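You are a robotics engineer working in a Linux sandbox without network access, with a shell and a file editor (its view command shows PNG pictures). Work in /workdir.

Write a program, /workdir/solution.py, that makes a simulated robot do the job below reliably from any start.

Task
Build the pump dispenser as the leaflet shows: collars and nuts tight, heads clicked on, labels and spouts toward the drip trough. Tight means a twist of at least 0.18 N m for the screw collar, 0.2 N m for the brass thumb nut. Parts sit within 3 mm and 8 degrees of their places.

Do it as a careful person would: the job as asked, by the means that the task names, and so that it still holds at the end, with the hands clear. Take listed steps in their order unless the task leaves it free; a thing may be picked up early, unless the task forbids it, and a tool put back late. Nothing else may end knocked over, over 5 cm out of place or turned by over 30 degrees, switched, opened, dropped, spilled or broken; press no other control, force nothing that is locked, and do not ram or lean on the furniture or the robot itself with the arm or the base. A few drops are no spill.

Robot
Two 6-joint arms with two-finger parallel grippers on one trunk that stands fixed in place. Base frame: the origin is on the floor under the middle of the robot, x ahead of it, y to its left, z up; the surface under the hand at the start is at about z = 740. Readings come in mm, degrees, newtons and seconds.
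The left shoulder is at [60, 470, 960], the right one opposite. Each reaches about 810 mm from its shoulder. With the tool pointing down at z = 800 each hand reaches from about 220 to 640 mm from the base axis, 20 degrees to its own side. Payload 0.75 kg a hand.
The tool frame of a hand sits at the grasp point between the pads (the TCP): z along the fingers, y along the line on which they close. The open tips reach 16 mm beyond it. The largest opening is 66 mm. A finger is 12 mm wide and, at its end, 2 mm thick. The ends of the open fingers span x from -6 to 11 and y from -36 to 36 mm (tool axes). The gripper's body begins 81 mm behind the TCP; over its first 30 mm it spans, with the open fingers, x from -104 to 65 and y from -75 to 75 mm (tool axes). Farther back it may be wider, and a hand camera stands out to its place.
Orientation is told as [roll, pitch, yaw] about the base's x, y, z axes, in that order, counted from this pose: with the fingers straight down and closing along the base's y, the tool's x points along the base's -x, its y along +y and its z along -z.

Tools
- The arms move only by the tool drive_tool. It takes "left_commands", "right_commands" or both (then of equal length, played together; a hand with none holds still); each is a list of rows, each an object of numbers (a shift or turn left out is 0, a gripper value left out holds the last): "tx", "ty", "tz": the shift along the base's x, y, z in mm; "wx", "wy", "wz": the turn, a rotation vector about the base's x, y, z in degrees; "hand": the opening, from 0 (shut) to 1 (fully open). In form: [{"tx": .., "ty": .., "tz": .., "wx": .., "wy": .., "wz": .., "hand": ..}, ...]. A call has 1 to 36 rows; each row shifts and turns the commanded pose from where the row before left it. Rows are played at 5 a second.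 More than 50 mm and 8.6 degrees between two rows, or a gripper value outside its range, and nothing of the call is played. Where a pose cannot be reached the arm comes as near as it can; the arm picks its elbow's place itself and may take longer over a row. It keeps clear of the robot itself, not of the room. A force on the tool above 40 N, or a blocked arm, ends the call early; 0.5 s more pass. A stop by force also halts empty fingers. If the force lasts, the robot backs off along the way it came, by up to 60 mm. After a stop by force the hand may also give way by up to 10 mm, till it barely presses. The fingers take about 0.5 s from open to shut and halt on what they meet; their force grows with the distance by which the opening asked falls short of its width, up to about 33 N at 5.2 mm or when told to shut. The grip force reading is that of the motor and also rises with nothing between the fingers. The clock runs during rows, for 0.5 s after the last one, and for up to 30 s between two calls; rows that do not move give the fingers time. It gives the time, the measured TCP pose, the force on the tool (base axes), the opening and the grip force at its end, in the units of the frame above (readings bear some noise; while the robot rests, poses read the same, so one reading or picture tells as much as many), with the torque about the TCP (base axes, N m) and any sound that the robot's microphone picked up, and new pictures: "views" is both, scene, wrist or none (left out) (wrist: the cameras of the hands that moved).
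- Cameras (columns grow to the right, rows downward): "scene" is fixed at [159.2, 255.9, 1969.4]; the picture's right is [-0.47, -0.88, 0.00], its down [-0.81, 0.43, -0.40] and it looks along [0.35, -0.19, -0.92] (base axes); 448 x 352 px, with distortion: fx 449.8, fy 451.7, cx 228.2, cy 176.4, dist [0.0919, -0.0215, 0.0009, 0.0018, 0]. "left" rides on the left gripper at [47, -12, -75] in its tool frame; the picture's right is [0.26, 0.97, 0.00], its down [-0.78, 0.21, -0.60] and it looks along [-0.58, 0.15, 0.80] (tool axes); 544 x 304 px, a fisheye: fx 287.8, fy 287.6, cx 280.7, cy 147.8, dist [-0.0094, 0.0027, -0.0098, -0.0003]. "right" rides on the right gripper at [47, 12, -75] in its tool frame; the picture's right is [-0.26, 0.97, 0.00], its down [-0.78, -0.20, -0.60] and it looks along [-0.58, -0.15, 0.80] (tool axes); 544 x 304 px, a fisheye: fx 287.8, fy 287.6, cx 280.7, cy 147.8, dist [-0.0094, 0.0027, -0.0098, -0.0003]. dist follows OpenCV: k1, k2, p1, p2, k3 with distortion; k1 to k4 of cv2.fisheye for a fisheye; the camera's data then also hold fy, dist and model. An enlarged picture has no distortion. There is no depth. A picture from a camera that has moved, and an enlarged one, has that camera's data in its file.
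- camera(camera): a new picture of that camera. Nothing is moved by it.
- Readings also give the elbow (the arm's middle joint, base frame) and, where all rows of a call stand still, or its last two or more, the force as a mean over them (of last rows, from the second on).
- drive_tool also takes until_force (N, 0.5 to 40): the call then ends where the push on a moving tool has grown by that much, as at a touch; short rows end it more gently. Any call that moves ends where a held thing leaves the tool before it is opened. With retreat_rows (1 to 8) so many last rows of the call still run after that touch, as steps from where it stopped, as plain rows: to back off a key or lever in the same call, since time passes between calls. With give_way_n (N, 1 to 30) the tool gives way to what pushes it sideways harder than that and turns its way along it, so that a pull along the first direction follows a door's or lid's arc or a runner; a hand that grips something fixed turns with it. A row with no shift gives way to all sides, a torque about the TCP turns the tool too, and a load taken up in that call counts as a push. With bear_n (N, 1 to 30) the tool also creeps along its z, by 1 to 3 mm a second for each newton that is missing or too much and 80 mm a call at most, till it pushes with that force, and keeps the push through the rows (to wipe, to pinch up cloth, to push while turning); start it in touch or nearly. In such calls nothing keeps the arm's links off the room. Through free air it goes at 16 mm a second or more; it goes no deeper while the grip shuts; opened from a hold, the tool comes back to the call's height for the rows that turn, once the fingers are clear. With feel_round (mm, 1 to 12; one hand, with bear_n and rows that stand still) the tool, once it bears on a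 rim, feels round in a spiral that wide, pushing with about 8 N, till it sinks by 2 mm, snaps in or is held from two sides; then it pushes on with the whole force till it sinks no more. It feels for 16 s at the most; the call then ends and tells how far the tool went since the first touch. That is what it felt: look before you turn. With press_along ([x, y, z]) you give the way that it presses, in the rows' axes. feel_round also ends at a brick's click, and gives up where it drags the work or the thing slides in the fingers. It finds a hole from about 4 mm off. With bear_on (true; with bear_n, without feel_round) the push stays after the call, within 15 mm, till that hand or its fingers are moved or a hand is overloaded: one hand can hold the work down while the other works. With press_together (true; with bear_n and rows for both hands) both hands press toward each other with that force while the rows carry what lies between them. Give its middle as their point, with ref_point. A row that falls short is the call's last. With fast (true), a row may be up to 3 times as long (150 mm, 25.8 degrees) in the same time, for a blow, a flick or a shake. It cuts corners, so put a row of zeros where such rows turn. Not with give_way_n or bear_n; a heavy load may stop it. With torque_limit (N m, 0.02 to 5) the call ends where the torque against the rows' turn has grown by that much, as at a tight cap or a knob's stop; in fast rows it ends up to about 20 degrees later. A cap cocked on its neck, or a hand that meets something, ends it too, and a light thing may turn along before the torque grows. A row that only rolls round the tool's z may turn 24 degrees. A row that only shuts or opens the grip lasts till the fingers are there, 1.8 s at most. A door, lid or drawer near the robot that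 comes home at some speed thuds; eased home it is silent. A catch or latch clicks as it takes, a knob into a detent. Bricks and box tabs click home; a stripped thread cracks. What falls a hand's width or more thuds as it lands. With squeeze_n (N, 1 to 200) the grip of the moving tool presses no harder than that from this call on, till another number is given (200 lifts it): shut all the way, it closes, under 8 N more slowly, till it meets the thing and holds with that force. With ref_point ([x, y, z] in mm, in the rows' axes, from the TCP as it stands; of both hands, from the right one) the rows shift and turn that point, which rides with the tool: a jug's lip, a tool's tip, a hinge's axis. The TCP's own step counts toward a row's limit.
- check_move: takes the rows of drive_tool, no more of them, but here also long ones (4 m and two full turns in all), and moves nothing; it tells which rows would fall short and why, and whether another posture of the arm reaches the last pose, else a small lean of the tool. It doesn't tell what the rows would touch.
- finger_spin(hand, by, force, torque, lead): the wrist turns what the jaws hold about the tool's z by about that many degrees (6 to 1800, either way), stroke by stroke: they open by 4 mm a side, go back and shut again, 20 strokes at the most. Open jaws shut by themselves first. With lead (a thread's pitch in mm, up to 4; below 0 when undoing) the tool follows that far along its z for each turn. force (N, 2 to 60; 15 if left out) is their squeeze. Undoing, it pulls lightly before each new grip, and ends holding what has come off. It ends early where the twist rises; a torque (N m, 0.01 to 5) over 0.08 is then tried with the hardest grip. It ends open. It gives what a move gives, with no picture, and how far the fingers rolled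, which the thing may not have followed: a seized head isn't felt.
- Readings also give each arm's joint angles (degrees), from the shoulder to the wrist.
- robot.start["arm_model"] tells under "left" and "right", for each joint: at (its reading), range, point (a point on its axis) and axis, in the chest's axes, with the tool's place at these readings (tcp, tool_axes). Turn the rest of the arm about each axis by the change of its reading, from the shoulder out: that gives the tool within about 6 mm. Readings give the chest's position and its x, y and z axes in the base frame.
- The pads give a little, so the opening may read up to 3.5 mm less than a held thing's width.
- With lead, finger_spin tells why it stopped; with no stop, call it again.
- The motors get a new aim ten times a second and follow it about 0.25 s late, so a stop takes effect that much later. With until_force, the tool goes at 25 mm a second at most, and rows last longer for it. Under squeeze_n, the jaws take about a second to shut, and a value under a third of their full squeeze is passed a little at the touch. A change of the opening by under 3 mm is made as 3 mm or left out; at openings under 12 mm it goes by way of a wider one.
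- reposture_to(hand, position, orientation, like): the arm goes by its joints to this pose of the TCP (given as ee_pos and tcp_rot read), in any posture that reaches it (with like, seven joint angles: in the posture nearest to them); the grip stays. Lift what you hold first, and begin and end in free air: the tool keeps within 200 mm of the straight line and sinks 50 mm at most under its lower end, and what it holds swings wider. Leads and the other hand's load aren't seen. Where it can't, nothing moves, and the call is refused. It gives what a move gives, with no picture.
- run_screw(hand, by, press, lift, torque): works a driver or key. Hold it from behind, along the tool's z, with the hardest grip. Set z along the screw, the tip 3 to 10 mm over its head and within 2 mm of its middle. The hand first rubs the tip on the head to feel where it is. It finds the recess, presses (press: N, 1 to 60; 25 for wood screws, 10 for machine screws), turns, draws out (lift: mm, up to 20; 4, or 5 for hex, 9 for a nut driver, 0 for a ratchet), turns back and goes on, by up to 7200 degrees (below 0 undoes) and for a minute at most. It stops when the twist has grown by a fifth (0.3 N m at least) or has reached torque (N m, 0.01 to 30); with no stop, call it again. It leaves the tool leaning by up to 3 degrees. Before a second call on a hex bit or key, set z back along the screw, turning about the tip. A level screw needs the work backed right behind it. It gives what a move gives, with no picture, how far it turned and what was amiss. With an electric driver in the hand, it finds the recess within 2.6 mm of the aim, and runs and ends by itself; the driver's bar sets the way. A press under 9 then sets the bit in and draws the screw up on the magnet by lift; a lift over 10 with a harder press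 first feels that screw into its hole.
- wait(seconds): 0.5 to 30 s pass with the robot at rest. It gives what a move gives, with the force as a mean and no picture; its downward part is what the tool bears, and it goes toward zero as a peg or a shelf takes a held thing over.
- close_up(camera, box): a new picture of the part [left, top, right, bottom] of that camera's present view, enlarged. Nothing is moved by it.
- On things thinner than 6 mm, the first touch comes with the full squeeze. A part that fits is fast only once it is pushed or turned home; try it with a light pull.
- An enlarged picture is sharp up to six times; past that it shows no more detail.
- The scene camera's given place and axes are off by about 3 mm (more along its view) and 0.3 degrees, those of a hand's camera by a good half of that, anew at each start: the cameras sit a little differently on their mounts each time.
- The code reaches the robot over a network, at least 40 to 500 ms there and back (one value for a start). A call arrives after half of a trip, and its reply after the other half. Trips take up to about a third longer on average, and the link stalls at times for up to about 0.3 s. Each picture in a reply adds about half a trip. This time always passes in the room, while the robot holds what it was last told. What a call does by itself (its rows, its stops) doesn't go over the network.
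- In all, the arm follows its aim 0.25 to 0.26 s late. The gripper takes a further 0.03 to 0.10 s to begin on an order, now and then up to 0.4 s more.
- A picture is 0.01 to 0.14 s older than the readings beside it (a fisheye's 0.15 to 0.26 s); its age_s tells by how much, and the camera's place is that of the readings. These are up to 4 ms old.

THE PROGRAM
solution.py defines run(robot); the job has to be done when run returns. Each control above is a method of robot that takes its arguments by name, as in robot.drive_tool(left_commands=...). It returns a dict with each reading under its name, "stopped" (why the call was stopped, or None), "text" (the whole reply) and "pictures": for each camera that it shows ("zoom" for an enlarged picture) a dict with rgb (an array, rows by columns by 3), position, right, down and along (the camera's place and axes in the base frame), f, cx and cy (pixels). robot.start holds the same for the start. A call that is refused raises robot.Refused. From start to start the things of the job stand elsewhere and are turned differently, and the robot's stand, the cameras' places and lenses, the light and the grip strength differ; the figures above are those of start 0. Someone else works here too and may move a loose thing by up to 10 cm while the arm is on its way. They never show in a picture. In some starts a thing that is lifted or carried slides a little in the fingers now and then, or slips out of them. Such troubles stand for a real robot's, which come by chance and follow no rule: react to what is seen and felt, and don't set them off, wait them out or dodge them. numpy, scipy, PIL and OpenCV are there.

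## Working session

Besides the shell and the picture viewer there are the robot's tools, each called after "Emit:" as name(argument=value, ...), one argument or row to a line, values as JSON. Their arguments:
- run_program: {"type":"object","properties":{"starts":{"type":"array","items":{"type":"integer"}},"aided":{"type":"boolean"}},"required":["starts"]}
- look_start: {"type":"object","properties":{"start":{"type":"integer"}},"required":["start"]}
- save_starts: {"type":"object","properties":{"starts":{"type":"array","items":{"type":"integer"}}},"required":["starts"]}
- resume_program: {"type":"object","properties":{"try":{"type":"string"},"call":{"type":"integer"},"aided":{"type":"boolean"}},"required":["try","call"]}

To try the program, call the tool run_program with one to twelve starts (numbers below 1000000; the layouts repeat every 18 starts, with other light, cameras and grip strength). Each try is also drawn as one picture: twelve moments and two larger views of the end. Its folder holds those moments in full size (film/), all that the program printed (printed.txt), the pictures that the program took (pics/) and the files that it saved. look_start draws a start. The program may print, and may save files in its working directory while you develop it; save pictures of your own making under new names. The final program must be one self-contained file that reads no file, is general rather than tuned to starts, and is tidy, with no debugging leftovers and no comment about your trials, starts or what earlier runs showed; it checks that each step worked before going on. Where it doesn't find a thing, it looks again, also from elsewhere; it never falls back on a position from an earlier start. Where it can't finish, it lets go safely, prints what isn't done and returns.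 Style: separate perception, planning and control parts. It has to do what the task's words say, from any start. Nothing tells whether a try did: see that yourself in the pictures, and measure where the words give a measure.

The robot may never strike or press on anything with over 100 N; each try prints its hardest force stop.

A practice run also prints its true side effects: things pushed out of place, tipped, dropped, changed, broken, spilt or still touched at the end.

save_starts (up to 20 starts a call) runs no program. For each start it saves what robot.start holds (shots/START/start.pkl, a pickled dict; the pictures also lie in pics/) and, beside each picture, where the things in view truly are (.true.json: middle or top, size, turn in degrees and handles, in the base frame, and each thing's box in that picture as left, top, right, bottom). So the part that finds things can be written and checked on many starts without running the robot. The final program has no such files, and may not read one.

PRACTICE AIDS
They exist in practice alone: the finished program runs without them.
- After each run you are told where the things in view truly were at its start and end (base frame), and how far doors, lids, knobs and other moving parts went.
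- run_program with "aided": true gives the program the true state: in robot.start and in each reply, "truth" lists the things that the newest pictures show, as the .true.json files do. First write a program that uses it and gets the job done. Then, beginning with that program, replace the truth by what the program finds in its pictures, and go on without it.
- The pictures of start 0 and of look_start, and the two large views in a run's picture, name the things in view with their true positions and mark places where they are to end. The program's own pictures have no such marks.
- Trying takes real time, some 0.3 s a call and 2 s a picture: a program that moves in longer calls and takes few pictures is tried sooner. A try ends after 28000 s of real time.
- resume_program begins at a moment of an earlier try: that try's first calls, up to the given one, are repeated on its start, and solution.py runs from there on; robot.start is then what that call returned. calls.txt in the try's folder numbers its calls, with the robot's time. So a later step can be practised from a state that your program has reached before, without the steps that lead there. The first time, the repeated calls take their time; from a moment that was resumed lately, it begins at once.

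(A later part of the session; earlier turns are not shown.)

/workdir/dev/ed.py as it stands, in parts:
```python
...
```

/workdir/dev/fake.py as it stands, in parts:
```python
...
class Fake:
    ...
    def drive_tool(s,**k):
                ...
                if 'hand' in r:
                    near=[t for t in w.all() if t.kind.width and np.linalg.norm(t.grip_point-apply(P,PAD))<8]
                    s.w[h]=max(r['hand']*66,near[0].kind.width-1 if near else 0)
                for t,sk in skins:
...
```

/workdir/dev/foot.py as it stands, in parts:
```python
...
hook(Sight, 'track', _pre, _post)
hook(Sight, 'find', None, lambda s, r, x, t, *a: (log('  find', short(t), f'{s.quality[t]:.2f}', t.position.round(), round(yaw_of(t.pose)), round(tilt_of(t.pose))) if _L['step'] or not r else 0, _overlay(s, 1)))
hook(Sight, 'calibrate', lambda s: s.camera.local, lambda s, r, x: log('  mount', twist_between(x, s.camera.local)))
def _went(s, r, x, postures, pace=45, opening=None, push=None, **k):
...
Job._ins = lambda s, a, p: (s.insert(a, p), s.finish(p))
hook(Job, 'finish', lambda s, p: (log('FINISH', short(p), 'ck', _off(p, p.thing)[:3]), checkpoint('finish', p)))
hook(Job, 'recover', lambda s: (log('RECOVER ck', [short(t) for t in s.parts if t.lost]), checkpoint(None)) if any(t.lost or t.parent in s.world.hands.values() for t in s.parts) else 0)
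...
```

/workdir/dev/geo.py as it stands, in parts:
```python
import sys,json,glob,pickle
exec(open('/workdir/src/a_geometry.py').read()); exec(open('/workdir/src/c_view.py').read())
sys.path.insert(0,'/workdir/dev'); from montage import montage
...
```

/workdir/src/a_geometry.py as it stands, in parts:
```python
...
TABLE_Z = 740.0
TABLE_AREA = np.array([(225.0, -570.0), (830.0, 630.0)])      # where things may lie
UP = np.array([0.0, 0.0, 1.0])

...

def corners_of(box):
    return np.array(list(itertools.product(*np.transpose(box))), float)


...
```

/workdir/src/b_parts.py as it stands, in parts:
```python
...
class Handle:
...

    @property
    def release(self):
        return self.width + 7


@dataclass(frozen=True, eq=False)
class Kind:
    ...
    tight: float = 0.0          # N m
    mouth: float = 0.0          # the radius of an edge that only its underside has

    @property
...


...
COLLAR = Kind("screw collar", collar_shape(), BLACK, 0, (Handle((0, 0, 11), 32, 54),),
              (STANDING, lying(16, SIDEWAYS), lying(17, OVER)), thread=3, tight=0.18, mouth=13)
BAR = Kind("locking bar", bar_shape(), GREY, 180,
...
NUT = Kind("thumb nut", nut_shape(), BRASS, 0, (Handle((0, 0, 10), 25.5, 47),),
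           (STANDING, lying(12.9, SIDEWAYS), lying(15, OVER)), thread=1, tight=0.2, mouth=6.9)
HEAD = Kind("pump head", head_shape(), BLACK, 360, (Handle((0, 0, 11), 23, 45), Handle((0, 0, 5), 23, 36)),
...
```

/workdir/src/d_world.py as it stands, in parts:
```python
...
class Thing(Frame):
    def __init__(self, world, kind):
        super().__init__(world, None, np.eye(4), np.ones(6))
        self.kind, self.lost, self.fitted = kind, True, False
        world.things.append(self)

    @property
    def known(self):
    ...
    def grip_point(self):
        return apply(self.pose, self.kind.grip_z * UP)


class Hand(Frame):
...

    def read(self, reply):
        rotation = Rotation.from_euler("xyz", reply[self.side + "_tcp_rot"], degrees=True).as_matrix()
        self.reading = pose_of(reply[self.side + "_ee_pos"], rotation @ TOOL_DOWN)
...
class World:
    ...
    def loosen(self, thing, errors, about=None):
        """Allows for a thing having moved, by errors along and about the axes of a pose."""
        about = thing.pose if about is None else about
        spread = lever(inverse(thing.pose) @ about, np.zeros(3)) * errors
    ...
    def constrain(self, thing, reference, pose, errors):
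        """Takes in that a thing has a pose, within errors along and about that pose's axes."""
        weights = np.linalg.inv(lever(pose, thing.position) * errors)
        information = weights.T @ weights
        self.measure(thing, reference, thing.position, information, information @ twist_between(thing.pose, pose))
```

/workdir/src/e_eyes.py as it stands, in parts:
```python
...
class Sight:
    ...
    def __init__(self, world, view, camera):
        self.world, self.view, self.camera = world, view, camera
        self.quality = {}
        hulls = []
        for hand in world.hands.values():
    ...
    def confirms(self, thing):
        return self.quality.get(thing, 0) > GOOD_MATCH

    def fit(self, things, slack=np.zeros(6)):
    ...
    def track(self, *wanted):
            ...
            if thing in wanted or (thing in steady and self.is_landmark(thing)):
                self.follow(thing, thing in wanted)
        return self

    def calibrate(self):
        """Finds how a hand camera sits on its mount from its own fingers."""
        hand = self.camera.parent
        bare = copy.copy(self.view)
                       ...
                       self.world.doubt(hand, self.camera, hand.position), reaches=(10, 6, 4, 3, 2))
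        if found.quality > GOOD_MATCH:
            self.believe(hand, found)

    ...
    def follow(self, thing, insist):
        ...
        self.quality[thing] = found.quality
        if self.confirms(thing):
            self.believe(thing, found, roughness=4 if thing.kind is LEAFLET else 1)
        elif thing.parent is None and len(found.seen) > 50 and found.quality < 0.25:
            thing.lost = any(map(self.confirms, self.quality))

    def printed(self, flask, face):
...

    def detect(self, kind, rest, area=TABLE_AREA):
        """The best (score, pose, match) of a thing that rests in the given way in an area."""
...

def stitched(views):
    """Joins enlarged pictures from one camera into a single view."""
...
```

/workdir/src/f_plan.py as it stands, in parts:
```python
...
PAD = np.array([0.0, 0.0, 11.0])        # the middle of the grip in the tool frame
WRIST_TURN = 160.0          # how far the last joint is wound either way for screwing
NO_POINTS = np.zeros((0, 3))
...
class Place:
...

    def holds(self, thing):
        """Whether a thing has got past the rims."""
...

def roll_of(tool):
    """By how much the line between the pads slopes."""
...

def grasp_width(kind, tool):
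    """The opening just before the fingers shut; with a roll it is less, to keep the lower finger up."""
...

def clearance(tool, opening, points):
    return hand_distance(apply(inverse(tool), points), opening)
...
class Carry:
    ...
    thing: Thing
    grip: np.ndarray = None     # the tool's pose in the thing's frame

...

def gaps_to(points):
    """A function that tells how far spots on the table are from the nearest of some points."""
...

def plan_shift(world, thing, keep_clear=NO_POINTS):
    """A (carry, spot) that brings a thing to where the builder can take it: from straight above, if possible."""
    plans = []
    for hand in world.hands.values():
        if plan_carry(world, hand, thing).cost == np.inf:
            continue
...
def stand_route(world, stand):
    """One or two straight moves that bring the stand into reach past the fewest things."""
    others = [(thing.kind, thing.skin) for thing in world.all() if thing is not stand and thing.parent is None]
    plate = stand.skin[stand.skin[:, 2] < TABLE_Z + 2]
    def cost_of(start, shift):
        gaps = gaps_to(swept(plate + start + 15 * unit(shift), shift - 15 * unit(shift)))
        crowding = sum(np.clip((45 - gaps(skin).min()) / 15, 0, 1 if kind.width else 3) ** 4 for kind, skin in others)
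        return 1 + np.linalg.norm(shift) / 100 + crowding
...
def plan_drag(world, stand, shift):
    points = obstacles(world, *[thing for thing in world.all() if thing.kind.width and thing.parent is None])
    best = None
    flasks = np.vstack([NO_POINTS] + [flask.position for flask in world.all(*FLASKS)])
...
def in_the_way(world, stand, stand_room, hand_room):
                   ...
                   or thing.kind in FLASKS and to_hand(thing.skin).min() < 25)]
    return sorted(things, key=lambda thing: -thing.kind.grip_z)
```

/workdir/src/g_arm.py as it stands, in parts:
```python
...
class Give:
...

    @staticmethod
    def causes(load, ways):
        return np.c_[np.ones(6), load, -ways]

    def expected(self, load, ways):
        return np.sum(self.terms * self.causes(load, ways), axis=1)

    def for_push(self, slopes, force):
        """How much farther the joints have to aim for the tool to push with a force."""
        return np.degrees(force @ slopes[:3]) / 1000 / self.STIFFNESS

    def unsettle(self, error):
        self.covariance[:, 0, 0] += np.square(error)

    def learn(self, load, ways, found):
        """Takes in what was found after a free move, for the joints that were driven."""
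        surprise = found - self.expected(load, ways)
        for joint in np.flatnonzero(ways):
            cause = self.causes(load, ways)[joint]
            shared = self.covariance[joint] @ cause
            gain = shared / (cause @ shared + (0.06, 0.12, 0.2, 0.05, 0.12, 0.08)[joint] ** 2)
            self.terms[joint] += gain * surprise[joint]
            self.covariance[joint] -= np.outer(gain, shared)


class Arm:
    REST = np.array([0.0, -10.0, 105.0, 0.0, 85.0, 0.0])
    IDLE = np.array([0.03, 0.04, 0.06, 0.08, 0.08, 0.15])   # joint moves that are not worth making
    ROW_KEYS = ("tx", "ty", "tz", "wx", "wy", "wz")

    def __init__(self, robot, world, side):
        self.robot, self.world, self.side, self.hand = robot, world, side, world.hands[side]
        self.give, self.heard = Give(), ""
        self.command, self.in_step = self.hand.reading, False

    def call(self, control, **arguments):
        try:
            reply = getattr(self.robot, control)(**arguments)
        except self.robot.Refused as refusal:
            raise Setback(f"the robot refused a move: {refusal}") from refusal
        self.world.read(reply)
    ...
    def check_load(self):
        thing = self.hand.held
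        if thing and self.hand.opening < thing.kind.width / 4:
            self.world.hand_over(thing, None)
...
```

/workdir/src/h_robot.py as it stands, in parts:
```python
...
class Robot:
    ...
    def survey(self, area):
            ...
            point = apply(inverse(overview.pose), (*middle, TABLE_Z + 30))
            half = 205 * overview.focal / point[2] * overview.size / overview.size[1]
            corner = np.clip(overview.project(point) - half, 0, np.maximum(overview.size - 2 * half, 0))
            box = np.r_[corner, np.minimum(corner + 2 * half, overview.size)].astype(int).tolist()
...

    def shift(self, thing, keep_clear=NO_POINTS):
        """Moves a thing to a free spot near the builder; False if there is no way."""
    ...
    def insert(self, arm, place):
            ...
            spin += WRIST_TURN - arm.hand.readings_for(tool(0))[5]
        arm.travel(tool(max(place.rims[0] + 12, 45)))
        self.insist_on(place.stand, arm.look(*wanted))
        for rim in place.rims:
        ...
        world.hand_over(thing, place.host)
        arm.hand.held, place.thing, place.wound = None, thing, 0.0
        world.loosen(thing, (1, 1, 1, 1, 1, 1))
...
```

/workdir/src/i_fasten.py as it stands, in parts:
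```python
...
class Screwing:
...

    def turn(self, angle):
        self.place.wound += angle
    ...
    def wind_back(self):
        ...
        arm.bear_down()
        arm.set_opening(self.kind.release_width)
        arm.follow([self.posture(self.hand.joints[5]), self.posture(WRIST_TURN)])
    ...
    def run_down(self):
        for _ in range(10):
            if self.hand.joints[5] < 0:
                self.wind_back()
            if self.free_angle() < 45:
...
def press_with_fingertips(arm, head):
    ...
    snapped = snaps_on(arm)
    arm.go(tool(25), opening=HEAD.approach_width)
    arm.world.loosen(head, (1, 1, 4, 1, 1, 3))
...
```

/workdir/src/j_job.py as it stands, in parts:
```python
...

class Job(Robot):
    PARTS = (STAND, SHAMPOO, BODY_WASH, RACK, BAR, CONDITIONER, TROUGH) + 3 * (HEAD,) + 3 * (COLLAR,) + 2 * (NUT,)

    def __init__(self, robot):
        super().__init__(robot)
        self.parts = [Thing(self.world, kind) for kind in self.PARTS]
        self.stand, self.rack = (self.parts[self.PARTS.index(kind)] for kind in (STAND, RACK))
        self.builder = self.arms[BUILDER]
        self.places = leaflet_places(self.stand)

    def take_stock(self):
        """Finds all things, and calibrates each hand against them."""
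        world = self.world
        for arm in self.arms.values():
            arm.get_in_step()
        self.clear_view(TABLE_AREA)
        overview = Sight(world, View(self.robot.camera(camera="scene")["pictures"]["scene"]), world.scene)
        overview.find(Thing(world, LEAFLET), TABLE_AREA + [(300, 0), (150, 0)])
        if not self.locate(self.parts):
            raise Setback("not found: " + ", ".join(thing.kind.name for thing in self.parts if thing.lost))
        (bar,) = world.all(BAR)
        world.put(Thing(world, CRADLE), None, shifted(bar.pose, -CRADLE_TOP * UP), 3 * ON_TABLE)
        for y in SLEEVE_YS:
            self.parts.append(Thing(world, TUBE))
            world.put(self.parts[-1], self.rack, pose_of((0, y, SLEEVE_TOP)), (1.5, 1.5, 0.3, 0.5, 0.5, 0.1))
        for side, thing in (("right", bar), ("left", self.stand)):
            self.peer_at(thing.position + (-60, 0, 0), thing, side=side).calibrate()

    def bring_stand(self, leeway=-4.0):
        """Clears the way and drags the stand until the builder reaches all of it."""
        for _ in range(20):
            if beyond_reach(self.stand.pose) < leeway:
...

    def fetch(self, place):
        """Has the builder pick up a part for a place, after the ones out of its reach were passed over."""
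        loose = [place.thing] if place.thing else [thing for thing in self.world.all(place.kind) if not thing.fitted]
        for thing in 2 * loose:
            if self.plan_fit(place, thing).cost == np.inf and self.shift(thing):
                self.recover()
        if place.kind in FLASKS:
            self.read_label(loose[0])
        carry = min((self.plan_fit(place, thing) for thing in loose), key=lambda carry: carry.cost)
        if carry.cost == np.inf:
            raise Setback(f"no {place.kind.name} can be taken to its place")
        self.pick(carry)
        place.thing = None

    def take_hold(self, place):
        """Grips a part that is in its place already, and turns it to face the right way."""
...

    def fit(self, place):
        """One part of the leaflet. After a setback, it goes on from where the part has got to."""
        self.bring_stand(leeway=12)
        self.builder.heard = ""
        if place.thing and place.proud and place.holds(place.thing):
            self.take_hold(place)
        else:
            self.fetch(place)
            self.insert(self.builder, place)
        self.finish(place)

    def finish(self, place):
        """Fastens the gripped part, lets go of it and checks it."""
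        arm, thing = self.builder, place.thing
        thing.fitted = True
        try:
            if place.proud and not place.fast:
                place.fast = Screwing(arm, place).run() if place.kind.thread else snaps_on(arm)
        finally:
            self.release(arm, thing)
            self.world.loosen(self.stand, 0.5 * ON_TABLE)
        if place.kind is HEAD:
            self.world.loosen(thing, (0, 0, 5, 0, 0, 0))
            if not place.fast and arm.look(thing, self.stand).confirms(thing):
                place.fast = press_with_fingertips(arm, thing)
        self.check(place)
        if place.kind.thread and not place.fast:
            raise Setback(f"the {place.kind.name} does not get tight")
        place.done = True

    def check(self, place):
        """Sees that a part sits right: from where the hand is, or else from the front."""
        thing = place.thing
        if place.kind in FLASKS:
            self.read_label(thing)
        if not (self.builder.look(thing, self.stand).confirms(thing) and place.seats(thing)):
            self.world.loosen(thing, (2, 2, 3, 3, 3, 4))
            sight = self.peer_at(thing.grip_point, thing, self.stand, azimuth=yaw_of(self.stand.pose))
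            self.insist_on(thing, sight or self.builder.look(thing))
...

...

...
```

```bash
cd /workdir && python - <<'E'
import sys; sys.path.insert(0,'dev')
from ed import *
# ---- geometry / parts
sub('a_geometry',"TABLE_AREA = np.array([(225.0, -570.0), (830.0, 630.0)])      # where things may lie\n","TABLE_AREA = np.array([(225.0, -570.0), (830.0, 630.0)])      # where things are laid out\nTABLE_TOP = np.array([(200.0, -750.0), (900.0, 750.0)])       # where they may roll\n")
sub('a_geometry','def corners_of(box):','''def around(point, radius):
    return np.clip(point[:2], *TABLE_TOP) + np.array([(-radius,), (radius,)])


def corners_of(box):''')
sub('b_parts',"    mouth: float = 0.0          # the radius of an edge that only its underside has\n","    flat: tuple = ()            # two radii between which its top is flat and its underside is not\n")
sub('b_parts',"mouth=13","flat=(9.5, 13.8)")
sub('b_parts',"mouth=6.9","flat=(5.5, 10.5)")
# ---- world
sub('d_world',"        self.kind, self.lost, self.fitted = kind, True, False\n","""        self.kind, self.lost, self.fitted = kind, True, False
        self.handle = kind.handles[0] if kind.handles else None
        self.haunts = []        # (parent, local pose) pairs that it may have dropped into
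""")
sub('d_world','''    @property
    def body(self):''','''    @property
    def loose(self):
        return self.handle is not None and self.parent is None

    @property
    def body(self):''')
sub('d_world',"self.kind.grip_z * UP","self.handle.point")
sub('d_world','''    def read(self, reply):
        """Takes new''','''    def on_floor(self, spots, thing):
        """Spots on the table, raised onto the stand's plate or the rack's where a part would lie on these."""
        spots = spots.copy()
        for holder in self.all(STAND, RACK) if thing.handle else ():
            low, high = holder.kind.shape.boxes[0]
            local = apply(inverse(holder.pose), spots)[:, :2]
            spots[np.all((local > low[:2]) & (local < high[:2]), axis=1), 2] += high[2]
        return spots

    def read(self, reply):
        """Takes new''')
sub('d_world','''by errors along and about the axes of a pose."""
        about = thing.pose if about is None else about''','''by errors along and about the base's axes or a pose's."""
        about = pose_of(thing.position) if about is None else about''')
sub('d_world','''along and about that pose's axes."""
        weights = np.linalg.inv(lever(pose, thing.position) * errors)
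        information = weights.T @ weights
''','''along and about the base's axes."""
        information = np.diag(1 / np.square(errors))
''')
# ---- eyes
sub('e_eyes','''        return self.quality.get(thing, 0) > GOOD_MATCH
''','''        """Whether a thing, or something that it bears, has matched well."""
        return any(quality > GOOD_MATCH for other, quality in self.quality.items() if thing in (other, other.root))
''')
sub('e_eyes','''                self.follow(thing, thing in wanted)
        return self
''','''                self.follow(thing, thing in wanted)
        if any(map(self.confirms, self.quality)):
            for thing in self.missed:
                thing.lost = not self.confirms(thing)
        return self
''')
sub('e_eyes',"        self.quality = {}\n","        self.quality, self.missed = {}, []\n")
sub('e_eyes','''        if self.confirms(thing):
            self.believe(thing, found, roughness=4''','''        if found.quality > GOOD_MATCH:
            self.believe(thing, found, roughness=4''')
sub('e_eyes',"            thing.lost = any(map(self.confirms, self.quality))\n","            self.missed.append(thing)\n")
between('e_eyes','    def detect(self','def stitched','''    def right_way_up(self, kind, pose):
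        """Whether the shading on top of a collar or nut bears out the end on which a pose has it."""
        if not kind.flat or abs(pose[2, 2]) < 0.7:
            return True
        top = pose_of((*pose[:2, 3], apply(pose, kind.shape.skin)[:, 2].max()))
        rings = [hoops(0 * UP, UP, radius, 1)[0] @ turn(9 * radius * UP) for radius in np.linspace(*kind.flat, 12)]
        dim, bright = np.percentile(self.view.sample(self.project(apply(top, rings)))[..., 0], (15, 85))
        return (bright - dim < 0.16 * (bright + 5)) == (pose[2, 2] > 0)

    def detect(self, thing, rest, area):
        """The best (score, pose, match) of a thing that rests in the given way in an area."""
        kind, shape = thing.kind, thing.kind.shape
        mask = self.unexplained(kind, (*np.mean(area, 0), TABLE_Z))
        load = [(other.kind.shape, inverse(thing.pose) @ other.pose) for other in self.world.things
                if other is thing or (other.root is thing and not other.lost)]
        core = apply(rest, shape.core)
        rest, core = shifted(rest, core.mean(0) * (-1, -1, 0)), core - core.mean(0) * (1, 1, 0)
        spots = self.world.on_floor(table_grid(8 if shape.radius > 70 else 4, area), thing)
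        blurred = cv2.blur(mask.astype(np.float32), (15, 15))
        pixels = self.project(spots + core.mean(0))
        spots = spots[self.view.shows(pixels) & (self.view.pick(blurred, pixels) > 0.1)]
        period = kind.span if tilt_of(rest) < 45 or (tilt_of(rest) > 135 and not kind.span) else 360
        yaws = np.arange(-period / 2, period / 2 + 0.1, 6 if shape.radius > 70 else 10) + yaw_of(thing.pose)
        filled = np.array([self.view.pick(mask, self.project(spots[:, None] + core @ turn(yaw * UP).T)).mean(1)
                           for yaw in yaws])
        best = 0, None, None
        for attempt in range(8):
            if not filled.size or filled.max() < 0.2 or best[0] > (0.85 if attempt < 2 else kind.score):
                break
            spot = spots[filled.max(0).argmax()]
            near = np.linalg.norm(spots - spot, axis=1) < 30
            variants = [np.r_[spots[near][row.argmax()] - spot, yaw * UP]
                        for yaw, row in zip(wrap(yaws), filled[:, near]) if row.max() > 0.85 * filled.max()]
            pose = shifted(rest, spot)
            corners = spot + core.mean(0) + corners_of([-np.ones(3), np.ones(3)]) * (shape.radius + 15)
            found = match(self.view.crop(self.project(corners), 10), self.camera.pose,
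                          [(part, pose @ local) for part, local in load], spot,
                          np.diag([400, 400, 0.01, 0.01, 0.01, 1e6]), max(10, shape.radius / 8) * np.eye(6)[:2],
                          variants, self.screens())
            pose = found.motion @ pose
            score = found.quality * min(1, 5 * self.view.pick(mask, self.project(apply(pose, shape.core))).mean())
            best = max(best, (score, pose, found), key=lambda item: item[0])
            filled[:, near] = 0
        return best

    def find(self, thing, area=TABLE_AREA, tumbled=False):
        """Looks for a lost thing as it is laid out, or in any way that it may lie, and puts it back in the world."""
        kind = thing.kind
        finds = [self.detect(thing, rest, area) for rest in (kind.rests if tumbled else kind.rests[:1])]
        finds = [(score - tilt_of(pose) / 3000, pose, found) for score, pose, found in finds
                 if score > kind.score and (not tumbled or self.right_way_up(kind, pose))]
        if finds:
            self.quality[thing], pose, found = max(finds, key=lambda item: item[0])
            self.world.put(thing, None, pose, 30 * ON_TABLE + rocking(pose))
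            found.pivot, found.pull = apply(found.motion, found.pivot), np.zeros(6)
            self.believe(thing, found)
            thing.fitted, thing.haunts = False, []
        return bool(finds)

    def recall(self, thing):
        """Looks for a lost thing where it has sat, or may have dropped in."""
        last = thing.parent, thing.local
        for parent, local in [last] + thing.haunts:
            if isinstance(parent, Thing) and parent.known:
                self.world.put(thing, parent, local, (1, 1, 2, 1.5, 1.5, 15 if thing.kind is HEAD else 2))
                self.follow(thing, False)
                if self.quality.get(thing, 0) > GOOD_MATCH:
                    return True
        (thing.parent, thing.local), thing.lost = last, True
        return False


def rocking(pose):
    """The errors of a thing's height and tilt as it rests on the table."""
    return np.full(6, 0.15) if tilt_of(pose) < 45 else np.array([1, 1, 1, 3, 3, 3])


''')
# ---- plan
between('f_plan','def grasp_width','def clearance','''def grasp_width(handle, tool):
    """The opening just before the fingers shut; with a roll it is less, to keep the lower finger up."""
    return max(handle.approach - abs(roll_of(tool)) / 2.5, handle.width + 8)


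def way_out(tool, thing):
    """How far the tool has to back off along the fingers until they are above a thing."""
    return (thing.skin[:, 2].max() - apply(tool, (4, 0, TIP_Z))[2]) / max(-tool[2, 2], 0.6)


''')
between('f_plan','    grip: np.ndarray = None     #','def gaps_to','''    handle: Handle = None
    grip: np.ndarray = None     # the tool's pose in the thing's frame


def grip_pose(handle, pad, azimuth, pitch, roll):
    """With a roll, the fingers go deeper, so that the upper one still gets hold of its edge."""
    rotation = tool_rotation(azimuth, pitch, roll)
    deeper = max(handle.width / 2 * np.sin(np.radians(abs(roll))) - 4, 0)
    return pose_of(handle.point - rotation @ (pad - deeper * UP), rotation)


def leans(kind, fitting):
    """The (cost, handle, pitch, roll) to try, cheapest first. To fit a tube, the camera has to see its end."""
    handle, pitches = kind.handles[0], (0, 12, -12, 24, -24, 36, 46)
    if fitting:
        pitches = (0, -10, -20, -28, -36, -44) if kind is TUBE else (0,)
    options = [(abs(pitch) / 25, handle, pitch, 0) for pitch in pitches]
    if kind.span == 180 and not fitting:
        options += [((abs(pitch) + 2 * abs(roll)) / 25, handle, pitch, roll)
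                    for roll in (10, -10, 18, -18, 25, -25) for pitch in pitches if abs(roll) < 25 or not pitch]
        options += [(2.5 + abs(roll) / 12, rim, 0, roll) for rim in kind.handles[1:]
                    for roll in (25, -25, 30, -30, 36, -36, 42, -42)]
    return sorted(options, key=lambda option: option[0])


def spins(kind):
    """The turns about a thing's axis that make no difference."""
    return np.arange(0, 360, kind.span or 15)


def put_effort(hand, handle, tool, rise, points):
    return effort(hand, above_table(levelled(tool), handle.release), handle.release, rise, points)


def plan_carry(world, hand, thing, goal=None, rise=30, fitting=False, start=None):
    """The easiest grip that suits both where a thing is and where it has to go, if that is known."""
    kind, start = thing.kind, thing.pose if start is None else start
    others = obstacles(world, thing, *(world.all(CRADLE) if kind is BAR else ()))
    at_start, at_goal = (NO_POINTS if pose is None else nearby(others, pose[:3, 3]) for pose in (start, goal))
    pad, azimuths = PAD if fitting else FINGERTIP, AZIMUTHS
    if kind.span == 180:
        azimuths = (90, 270)
    elif kind is HEAD:
        azimuths = AZIMUTHS[np.abs(wrap(AZIMUTHS, 180)) <= 30]

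    @functools.cache
    def put_cost(handle, *angles):
        return 0 if goal is None else put_effort(hand, handle, goal @ grip_pose(handle, pad, *angles), rise, at_goal)

    best = Carry(np.inf, hand, thing)
    for (lean_cost, handle, pitch, roll), azimuth in itertools.product(leans(kind, fitting), azimuths):
        if lean_cost > best.cost:
            break
        grip = grip_pose(handle, pad, azimuth, pitch, roll)
        opening = grasp_width(handle, start @ grip)
        cost = lean_cost + effort(hand, start @ grip, opening, kind.lift, at_start)
        if cost < best.cost and lowest(start @ grip, opening) > TABLE_Z - 2:
            cost += min(put_cost(handle, (azimuth + spin) % 360, pitch, roll) for spin in spins(kind))
            best = min(best, Carry(cost, hand, thing, handle, grip), key=lambda option: option.cost)
    return best


def easiest_goal(world, hand, goal, rise):
    """The goal for a held thing, spun so that the hand gets there most easily; None if it cannot."""
    thing = hand.held
    points = nearby(obstacles(world, thing), goal[:3, 3])
    costs = {spin: put_effort(hand, thing.handle, spun(goal, spin) @ inverse(thing.local), rise, points)
             for spin in (spins(thing.kind) if tilt_of(goal) < 5 else [0])}
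    spin = min(costs, key=costs.get)
    return spun(goal, spin) if costs[spin] < np.inf else None


''')
sub('f_plan',"WRIST_TURN = ","FINGERTIP = np.array([3.8, 0.0, 11.0])  # the middle of the pads, which lies a little off the wrist's axis\nWRIST_TURN = ")
sub('f_plan','def plan_shift(world','''def plan_righting(world, thing, keep_clear):
    """A (carry, goal) that tips a fallen part a quarter turn toward upright, or lays it where that can be done.

    The hand leans to the side that is to go up as it takes the part, and the other way as it puts it down.
    """
    kind, handle, points = thing.kind, thing.kind.handles[-1], obstacles(world, thing)
    sides, swings = [heading(thing.pose[:3, 2])], [(51, -38), (-38, 51)]
    if tilt_of(thing.pose) > 135:
        sides = [heading(-thing.pose[:3, 0])] if kind is HEAD else AZIMUTHS
    elif kind in (HEAD, TUBE):
        swings = [(-24, 52)] if kind is HEAD else []

    def cost_at(hand, tool):
        return effort(hand, tool, handle.approach, 30, nearby(points, tool[:3, 3]))

    def tool_at(point, azimuth, pitch):
        rotation = tool_rotation(azimuth, pitch)
        return above_table(pose_of(point - rotation @ FINGERTIP, rotation), handle.approach)

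    plans, point = [], apply(thing.pose, handle.point)
    for hand in world.hands.values():
        spots = [spot[:3, 3] for spot in itertools.islice(free_spots(world, hand, thing, keep_clear, 1000), 8)]
        for before, after in swings + [(0, 0)]:
            tool = min((tool_at(point, side + 180 * (before > 0), before) for side in sides),
                       key=lambda tool: cost_at(hand, tool))
            grip, pick_cost = inverse(thing.pose) @ tool, cost_at(hand, tool) + 8 * (before == after)
            for spot, slew in itertools.product(spots if pick_cost < np.inf else (), (60, 100, -60, -100)):
                azimuth = heading(spot - shoulder(hand.side)) + slew
                goal = resting(kind, pose_of(spot, tool_rotation(azimuth, after) @ grip[:3, :3].T))
                goal = shifted(goal, (spot - apply(goal, kind.shape.middle)) * (1, 1, 0))
                put = above_table(goal @ grip, handle.release)
                onward = min(cost_at(hand, tool_at(apply(put, FINGERTIP), azimuth, after or -38)), 4)
                cost = pick_cost + cost_at(hand, put) + onward + reach_to(BUILDER, spot) / 300
                plans.append((Carry(cost, hand, thing, handle, grip), goal))
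    return min((plan for plan in plans if plan[0].cost < np.inf), key=lambda plan: plan[0].cost, default=None)


def plan_shift(world''')
sub('f_plan','''if possible."""
    plans = []''','''if possible."""
    if tilt_of(thing.pose) > 45:
        return plan_righting(world, thing, keep_clear)
    plans = []''')
sub('f_plan','def roll_of(tool):','''def resting(kind, pose):
    """The pose, raised or lowered until a thing just touches the table."""
    return shifted(pose, (TABLE_Z - apply(pose, kind.shape.skin)[:, 2].min()) * UP)


def roll_of(tool):''')
sub('f_plan',"crowding = sum(np.clip((45 - gaps(skin).min()) / 15, 0, 1 if kind.width else 3) ** 4 for kind, skin in others)","crowding = sum(np.clip((45 - gaps(skin).min()) / 15, 0, 1 if loose else 3) ** 4 for loose, skin in others)")
sub('f_plan',"others = [(thing.kind, thing.skin) for","others = [(thing.loose, thing.skin) for")
sub('f_plan',"if thing.kind.width and thing.parent is None])","if thing.loose])")
sub('f_plan',"if thing.kind.width and thing.parent is None\n","if thing.loose\n")
sub('f_plan',"-thing.kind.grip_z","-thing.handle.point[2]")
# ---- arm
sub('g_arm',"thing.kind.width / 4","min(thing.handle.width / 3, 5)")
# ---- robot
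sub('h_robot',"            half = 205 * overview.focal / point[2] * overview.size / overview.size[1]\n","            radius = np.max((area[1] - area[0]) / counts) / 2 + 54\n            half = radius * overview.focal / point[2] * overview.size / overview.size[1]\n")
between('h_robot','    @staticmethod\n    def insist_on','    def shift(self','''    @staticmethod
    def insist_on(thing, sight):
        if not sight.confirms(thing):
            thing.lost, thing.root.lost = True, not sight.confirms(thing.root)
            raise Setback(f"the {thing.kind.name} is not where it was")

    def sights_of(self, *areas):
        """Yields (view, area): the scene camera's of each area, then the hands', beginning with what was hidden."""
        for area in areas:
            sight = self.survey(area).track()
            yield sight, area
        grid = table_grid(20, area)
        hidden, middle = grid[~sight.view.shows(sight.project(grid))], np.mean(areas[0], axis=0)
        spots = table_grid(200, area + [(90,), (-10,)])
        for spot in sorted(spots, key=lambda spot: np.linalg.norm(spot[:2] - middle) - 5 * len(nearby(hidden, spot, 130))):
            sight = self.peer_at(spot)
            if sight:
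                yield sight, area

    def locate(self, things):
        """Looks for things as they are laid out until all are found."""
        return any(all([sight.find(thing, area) for thing in things if thing.lost])
                   for sight, area in self.sights_of(TABLE_AREA))

    def search_for(self, thing):
        """Looks for a thing that has been moved or has fallen, from near to far."""
        for sight, area in self.sights_of(around(thing.position, 150), TABLE_TOP):
            if sight.recall(thing):
                return True
            if sight.find(thing, area, tumbled=True):
                if thing.kind.shape.radius < 40:
                    close, thing.lost = around(thing.position, 30), True
                    self.survey(close).find(thing, close, tumbled=True)
                    thing.lost = False
                return True
        return False

    def grasp(self, carry):
        arm, thing, handle = self.use(carry.hand.side), carry.thing, carry.handle
        planned, opening = thing.position, grasp_width(handle, thing.pose @ carry.grip)

        def tool(back):
            if np.linalg.norm(thing.position - planned) > 20:
                raise Setback(f"the {thing.kind.name} has moved")
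            return above_table(thing.pose @ carry.grip, opening) @ pose_of(-back * UP)

        thing.handle, clear = handle, way_out(tool(0), thing)
        arm.travel(tool(clear + 25), handle.approach)
        self.insist_on(thing, arm.look(thing))
        arm.go(tool(clear + 4))
        self.insist_on(thing, arm.align(lambda: tool(clear + 4), [thing], (opening - handle.width) / 7))
        arm.go(tool(0), 15, opening)
        arm.align(lambda: tool(0), [thing], 1.5, 2)
        arm.set_opening(0)
        if abs(arm.hand.opening - handle.width + 1.5) > 4:
            arm.hand.failures.append(arm.hand.true_joints)
            arm.set_opening(handle.approach)
            arm.go(tool(clear + 25))
            self.world.loosen(thing, 5 * ON_TABLE)
            raise Setback(f"the fingers missed the {thing.kind.name}")
        arm.give.unsettle(0.1)
        return arm

    def pick(self, carry):
        arm, thing = self.grasp(carry), carry.thing
        arm.hand.held, thing.fitted, thing.haunts = thing, False, [(thing.parent, thing.local)]
        self.world.hand_over(thing, arm.hand)
        pads = arm.hand.pose @ pose_of(PAD)
        self.world.loosen(thing, (0.7, 2, 0.5, 1.5, 1.5, 2), pads)
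        miss = np.r_[(pads[:3, 3] - thing.grip_point), 0, 0, 0]
        across = np.r_[pads[:3, 1], 0, 0, 0] / (0.3 if thing.handle is thing.kind.handles[0] else 2)
        self.world.measure(thing, arm.hand, thing.grip_point, np.outer(across, across), across * (across @ miss))
        arm.go(shifted(arm.hand.pose, thing.kind.lift * UP))
        return arm

    def release(self, arm, thing):
        """Opens the fingers a little and backs off a thing."""
        arm.set_opening(thing.handle.release)
        arm.go(arm.hand.pose @ pose_of(-(way_out(arm.hand.pose, thing) + 15) * UP))
        self.world.loosen(thing, (1, 1, 2, 1.5, 1.5, 2))

    def set_down(self, arm, spots):
        """Puts the held thing on the first of some spots that the hand gets to."""
        thing = arm.hand.held
        goals = (easiest_goal(self.world, arm.hand, spot, 30) for spot in spots)
        goal = next((goal for goal in goals if goal is not None), None)
        if goal is None:
            raise Setback(f"there is nowhere to put the {thing.kind.name}")

        def tool(height):
            pose = resting(thing.kind, levelled(goal @ inverse(thing.local)) @ thing.local) @ inverse(thing.local)
            return shifted(above_table(pose, thing.handle.release), height * UP)

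        arm.travel(tool(18))
        arm.look(thing)
        arm.go(tool(-1), 8, push=TOUCH)
        self.world.hand_over(thing, None)
        arm.hand.held = None
        self.release(arm, thing)
        settled = resting(thing.kind, thing.pose)
        if tilt_of(settled) < 45:
            settled = upright(*thing.position[:2], yaw=yaw_of(thing.pose))
        self.world.loosen(thing, np.array([1, 1, 5, 5, 5, 0.5]) * (1 + abs(tilt_of(thing.pose) - tilt_of(settled)) / 6))
        self.world.constrain(thing, None, settled, 100 * ON_TABLE + rocking(settled))
        thing.lost = not arm.look(thing).confirms(thing)

''')
sub('h_robot','''        arm.travel(tool(max(place.rims[0] + 12, 45)))
''','''        thing.haunts.append((place.host, inverse(place.host.pose) @ shifted(place.pose, place.proud * UP)))
        arm.travel(tool(max(place.rims[0] + 15, 45)))
''')
sub('h_robot',"arm.hand.held, place.thing, place.wound = None, thing, 0.0","arm.hand.held, place.thing, place.wound, place.fast = None, thing, 0.0, False")
# ---- fasten
sub('i_fasten',"self.kind.release_width","self.thing.handle.release")
sub('i_fasten',"HEAD.approach_width","head.handle.approach")
sub('i_fasten','''            if self.hand.joints[5] < 0:
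''','''            if self.hand.joints[5] < 0 or self.askew():
''')
sub('i_fasten','''    def turn(self, angle):''','''    def askew(self):
        """Whether the wrist is off the thread's axis, as after the part has slid in the fingers."""
        square = tool_pose(self.arm.side, self.posture(self.hand.joints[5]))
        return np.linalg.norm(twist_between(self.hand.reading, square) * (1, 1, 0.7, 1, 1, 0)) > 4.5

    def turn(self, angle):''')
# ---- job
between('j_job','class Job(Robot):','    def bring_stand','''class Job(Robot):
    LAID_OUT = (STAND, SHAMPOO, BODY_WASH, RACK, BAR, CONDITIONER, TROUGH) + 3 * (HEAD,) + 3 * (COLLAR,) + 2 * (NUT,)

    def __init__(self, robot):
        super().__init__(robot)
        self.leaflet, self.cradle = Thing(self.world, LEAFLET), Thing(self.world, CRADLE)
        self.laid_out = [Thing(self.world, kind) for kind in self.LAID_OUT]
        self.tubes = [Thing(self.world, TUBE) for _ in SLEEVE_YS]
        self.stand, self.rack, self.bar = (self.laid_out[self.LAID_OUT.index(kind)] for kind in (STAND, RACK, BAR))
        self.builder = self.arms[BUILDER]
        self.places = leaflet_places(self.stand)

    def take_stock(self):
        """Finds all things, and calibrates each hand against them."""
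        world = self.world
        for arm in self.arms.values():
            arm.get_in_step()
        self.clear_view(TABLE_AREA)
        if self.leaflet.lost:
            overview = Sight(world, View(self.robot.camera(camera="scene")["pictures"]["scene"]), world.scene)
            overview.find(self.leaflet, TABLE_AREA + [(300, 0), (150, 0)])
        if not self.locate(self.laid_out):
            raise Setback("not found: " + ", ".join(thing.kind.name for thing in self.laid_out if thing.lost))
        world.put(self.cradle, None, shifted(self.bar.pose, -CRADLE_TOP * UP), 3 * ON_TABLE)
        for tube, y in zip(self.tubes, SLEEVE_YS):
            world.put(tube, self.rack, pose_of((0, y, SLEEVE_TOP)), (1.5, 1.5, 0.3, 0.5, 0.5, 0.1))
        for side, thing in (("right", self.bar), ("left", self.stand)):
            sight = self.peer_at(thing.position + (-60, 0, 0), thing, side=side)
            (sight or self.arms[side].sight()).calibrate()

''')
between('j_job','    def fetch(self','    def take_hold','''    def fetch(self, place):
        """Has the builder pick up a part for a place, after those out of its reach or fallen were set up for it."""
        parts = [place.thing] if place.thing else [thing for thing in self.world.all(place.kind) if not thing.fitted]
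        for thing in 5 * parts:
            if self.plan_fit(place, thing).cost == np.inf and self.shift(thing):
                self.recover()
        if place.kind in FLASKS:
            self.read_label(parts[0])
        carry = min((self.plan_fit(place, thing) for thing in parts), key=lambda carry: carry.cost)
        if carry.cost == np.inf:
            raise Setback(f"no {place.kind.name} can be taken to its place")
        self.pick(carry)

''')
between('j_job','    def fit(self, place):','    def put_away','''    def fit(self, place):
        """One part of the leaflet. After a setback, it goes on from where the part has got to."""
        self.bring_stand(leeway=12)
        thing = place.thing = next(filter(place.bears, self.world.all(place.kind)), None)
        if not (thing and place.seats(thing) and (place.fast or not place.proud)):
            self.builder.heard = ""
            if thing and place.proud and place.holds(thing):
                self.take_hold(place)
            else:
                self.fetch(place)
                self.insert(self.builder, place)
            self.fasten(place)
        self.check(place)

    def fasten(self, place):
        """Screws or presses the gripped part home, if it needs that, and lets go of it."""
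        arm, thing = self.builder, place.thing
        thing.fitted = True
        try:
            if place.proud and not place.fast:
                place.fast = Screwing(arm, place).run() if place.kind.thread else snaps_on(arm)
        finally:
            self.release(arm, thing)
            self.world.loosen(self.stand, 0.5 * ON_TABLE)
        if place.kind is HEAD:
            self.world.loosen(thing, (0, 0, 5, 0, 0, 0))
            if not place.fast and arm.look(thing, self.stand).confirms(thing):
                place.fast = press_with_fingertips(arm, thing)

    def check(self, place):
        """Sees that a part sits right: from where the hand is, or else from elsewhere."""
        thing = place.thing
        if not (self.builder.look(thing, self.stand).confirms(thing) and place.seats(thing)):
            self.world.loosen(thing, (2, 2, 3, 3, 3, 4))
            sight = self.peer_at(thing.grip_point, thing, self.stand, azimuth=yaw_of(self.stand.pose))
            thing.lost = not (sight and sight.confirms(thing))
            self.recover()
        if place.kind in FLASKS and place.holds(thing):
            self.read_label(thing)
        if not place.seats(thing):
            raise Setback(f"the {place.kind.name} does not sit right")
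        if place.kind.thread and not place.fast:
            raise Setback(f"the {place.kind.name} does not get tight")
        place.done = thing.fitted = True

    def inspect(self):
        """A last look from the front; a head that has been turned since it was fitted is turned back."""
        heads = [place for place in self.places if place.kind is HEAD]
        for place in heads:
            self.world.loosen(place.thing, (0, 0, 0, 0, 0, 6))
        self.peer_at(heads[1].thing.position, *(place.thing for place in heads), azimuth=yaw_of(self.stand.pose))
        for place in heads:
            place.done = place.seats(place.thing)
            if not place.done:
                self.fit(place)

''')
between('j_job','        for thing in self.parts:\n            if thing.lost:','        for arm in self.arms.values():\n            if arm.hand.held:\n                self.put_away(arm)\n\n    def steps','''        for thing in 2 * (self.laid_out + self.tubes):
            if thing.lost and not self.search_for(thing):
                raise Setback(f"the {thing.kind.name} cannot be found")
''')
sub('j_job',"        return [self.take_stock, self.bring_stand] + [functools.partial(self.fit, place) for place in self.places]\n","        fits = [functools.partial(self.fit, place) for place in self.places]\n        return [self.take_stock, self.bring_stand, *fits, self.inspect]\n")
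sub('f_plan','''    def holds(self, thing):''','''    def bears(self, thing):
        miss = self.miss(thing)
        return np.linalg.norm(miss[:2]) < 15 and miss[2] > -8

    def holds(self, thing):''')
E
sed -i "s/Job._ins = .*/Job._ins = lambda s, a, p: (s.insert(a, p), s.fasten(p), s.check(p))\nJob._fin = lambda s, p: (s.fasten(p), s.check(p))\nJob.parts = property(lambda s: s.laid_out + s.tubes)/; s/hook(Job, 'finish'/hook(Job, 'fasten'/; s/checkpoint('finish', p)/checkpoint('_fin', p)/; s/lambda s, r, x, t, \*a: (log('  find', short(t), f'{s.quality\[t\]:.2f}'/lambda s, r, x, t, *a, **k: (log('  find', short(t), r and f'{s.quality[t]:.2f}'/" dev/foot.py
cat >> /tmp/add.txt <<'E'
E
sed -i "s/^hook(Sight, 'calibrate'/hook(Sight, 'recall', None, lambda s, r, x, t: log('  recall', short(t), r, round(s.quality.get(t, -1), 2)) if t in s.quality else 0)\n&/" dev/foot.py
sed -i "s/t.kind.width and/t.handle and/; s/near\[0\].kind.width/near[0].handle.width/" dev/fake.py
(OMP_NUM_THREADS=1 python dev/fake.py 15 > /tmp/a.txt 2>&1 & OMP_NUM_THREADS=1 python dev/fake.py 10; wait; cat /tmp/a.txt) | cut -c1-1500
```

```text
== 10  o== 15  oTraceback (most recent call last):
  File "/workdir/dev/fake.py", line 76, in <module>
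    for n in map(int,sys.argv[1:]): main(n)
                                    ~~~~^^^
  File "/workdir/dev/fake.py", line 70, in main
    st()
    ~~^^
  File "/workdir/src/j_job.py", line 32, in take_stock
    sight = self.peer_at(thing.position + (-60, 0, 0), thing, side=side)
  File "/workdir/dev/fake.py", line 48, in new
    try: return old(s,*a,**k)
                ~~~^^^^^^^^^^
  File "/workdir/src/h_robot.py", line 50, in peer_at
    arm.travel(plan[1], None if arm.hand.held else FULL_OPENING)
    ~~~~~~~~~~^^^^^^^^^^^^^^^^^^^^^^^^^^^^^^^^^^^^^^^^^^^^^^^^^^
  File "/workdir/src/g_arm.py", line 151, in travel
    self.follow([*rise, *over, *sink[::-1]])
    ~~~~~~~~~~~^^^^^^^^^^^^^^^^^^^^^^^^^^^^^
  File "/workdir/src/g_arm.py", line 126, in follow
    self.play(aims + aims[-1:], opening, **options)
    ~~~~~~~~~^^^^^^^^^^^^^^^^^^^^^^^^^^^^^^^^^^^^^^
  File "/workdir/src/g_arm.py", line 87, in play
    reply = self.call("drive_tool", **{self.side + "_commands": rows[first:first + 36]}, **options)
  File "/workdir/src/g_arm.py", line 58, in call
    reply = getattr(self.robot, control)(**arguments)
  File "/workdir/dev/fake.py", line 31, in drive_tool
    if np.linalg.norm(t.position-P[:3,3])<450 and np.linalg.norm(t.grip_point-apply(P,PAD))>25 and not(t.kind is STAND and s.w[h]<1):
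                                                                 ^^^^^^^^^^^^
  File "/workdir/src/d_world.py", line 62, in grip_point
    return apply(self.pose, self.handle.point)
                            ^^^^^^^^^^^^^^^^^
AttributeError: 'NoneType' object has no attribute 'point'Traceback (most recent call last):
  File "/workdir/dev/fake.py", line 76, in <module>
    for n in map(int,sys.argv[1:]): main(n)
                                    ~~~~^^^
  File "/workdir/dev/fake.py", line 70, in main
    st()
    ~~^^
  File "/workdir/src/j_job.py", line 32, in take_stock
    sight = self.peer_at(thing.position + (-60, 0, 0), thing, side=side)
  File "/workdir/dev/fake.py", line 48, in new
    try: return old(s,*a,**k)
                ~~~^^^^^^^^^^
  File "/workdir/src/h_robot.py", line 50, in peer_at
    arm.travel(plan[1], None if arm.hand.held else FULL_OPENING)
    ~~~~~~~~~~^^^^^^^^^^^^^^^^^^^^^^^^^^^^^^^^^^^^^^^^^^^^^^^^^^
  File "/workdir/src/g_arm.py", line 151, in travel
    self.follow([*rise, *over, *sink[::-1]])
    ~~~~~~~~~~~^^^^^^^^^^^^^^^^^^^^^^^^^^^^^
  File "/workdir/src/g_arm.py", line 126, in follow
    self.play(aims + aims[-1:], opening, **options)
    ~~~~~~~~~^^^^^^^^^^^^^^^^^^^^^^^^^^^^^^^^^^^^^^
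  File "/workdir/src/g_arm.py", line 87, in play
    reply = self.call("drive_tool", **{self.side + "_commands": rows[first:first + 36]}, **options)
  File "/workdir/src/g_arm.py", line 58, in call
    reply = getattr(self.robot, control)(**arguments)
  File "/workdir/dev/fake.py", line 31, in drive_tool
    if np.linalg.norm(t.position-P[:3,3])<450 and np.linalg.norm(t.grip_point-apply(P,PAD))>25 and not(t.kind is STAND and s.w[h]<1):
                                                                 ^^^^^^^^^^^^
  File "/workdir/src/d_world.py", line 62, in grip_point
    return apply(self.pose, self.handle.point)
                            ^^^^^^^^^^^^^^^^^
AttributeError: 'NoneType' object has no attribute 'point'
```

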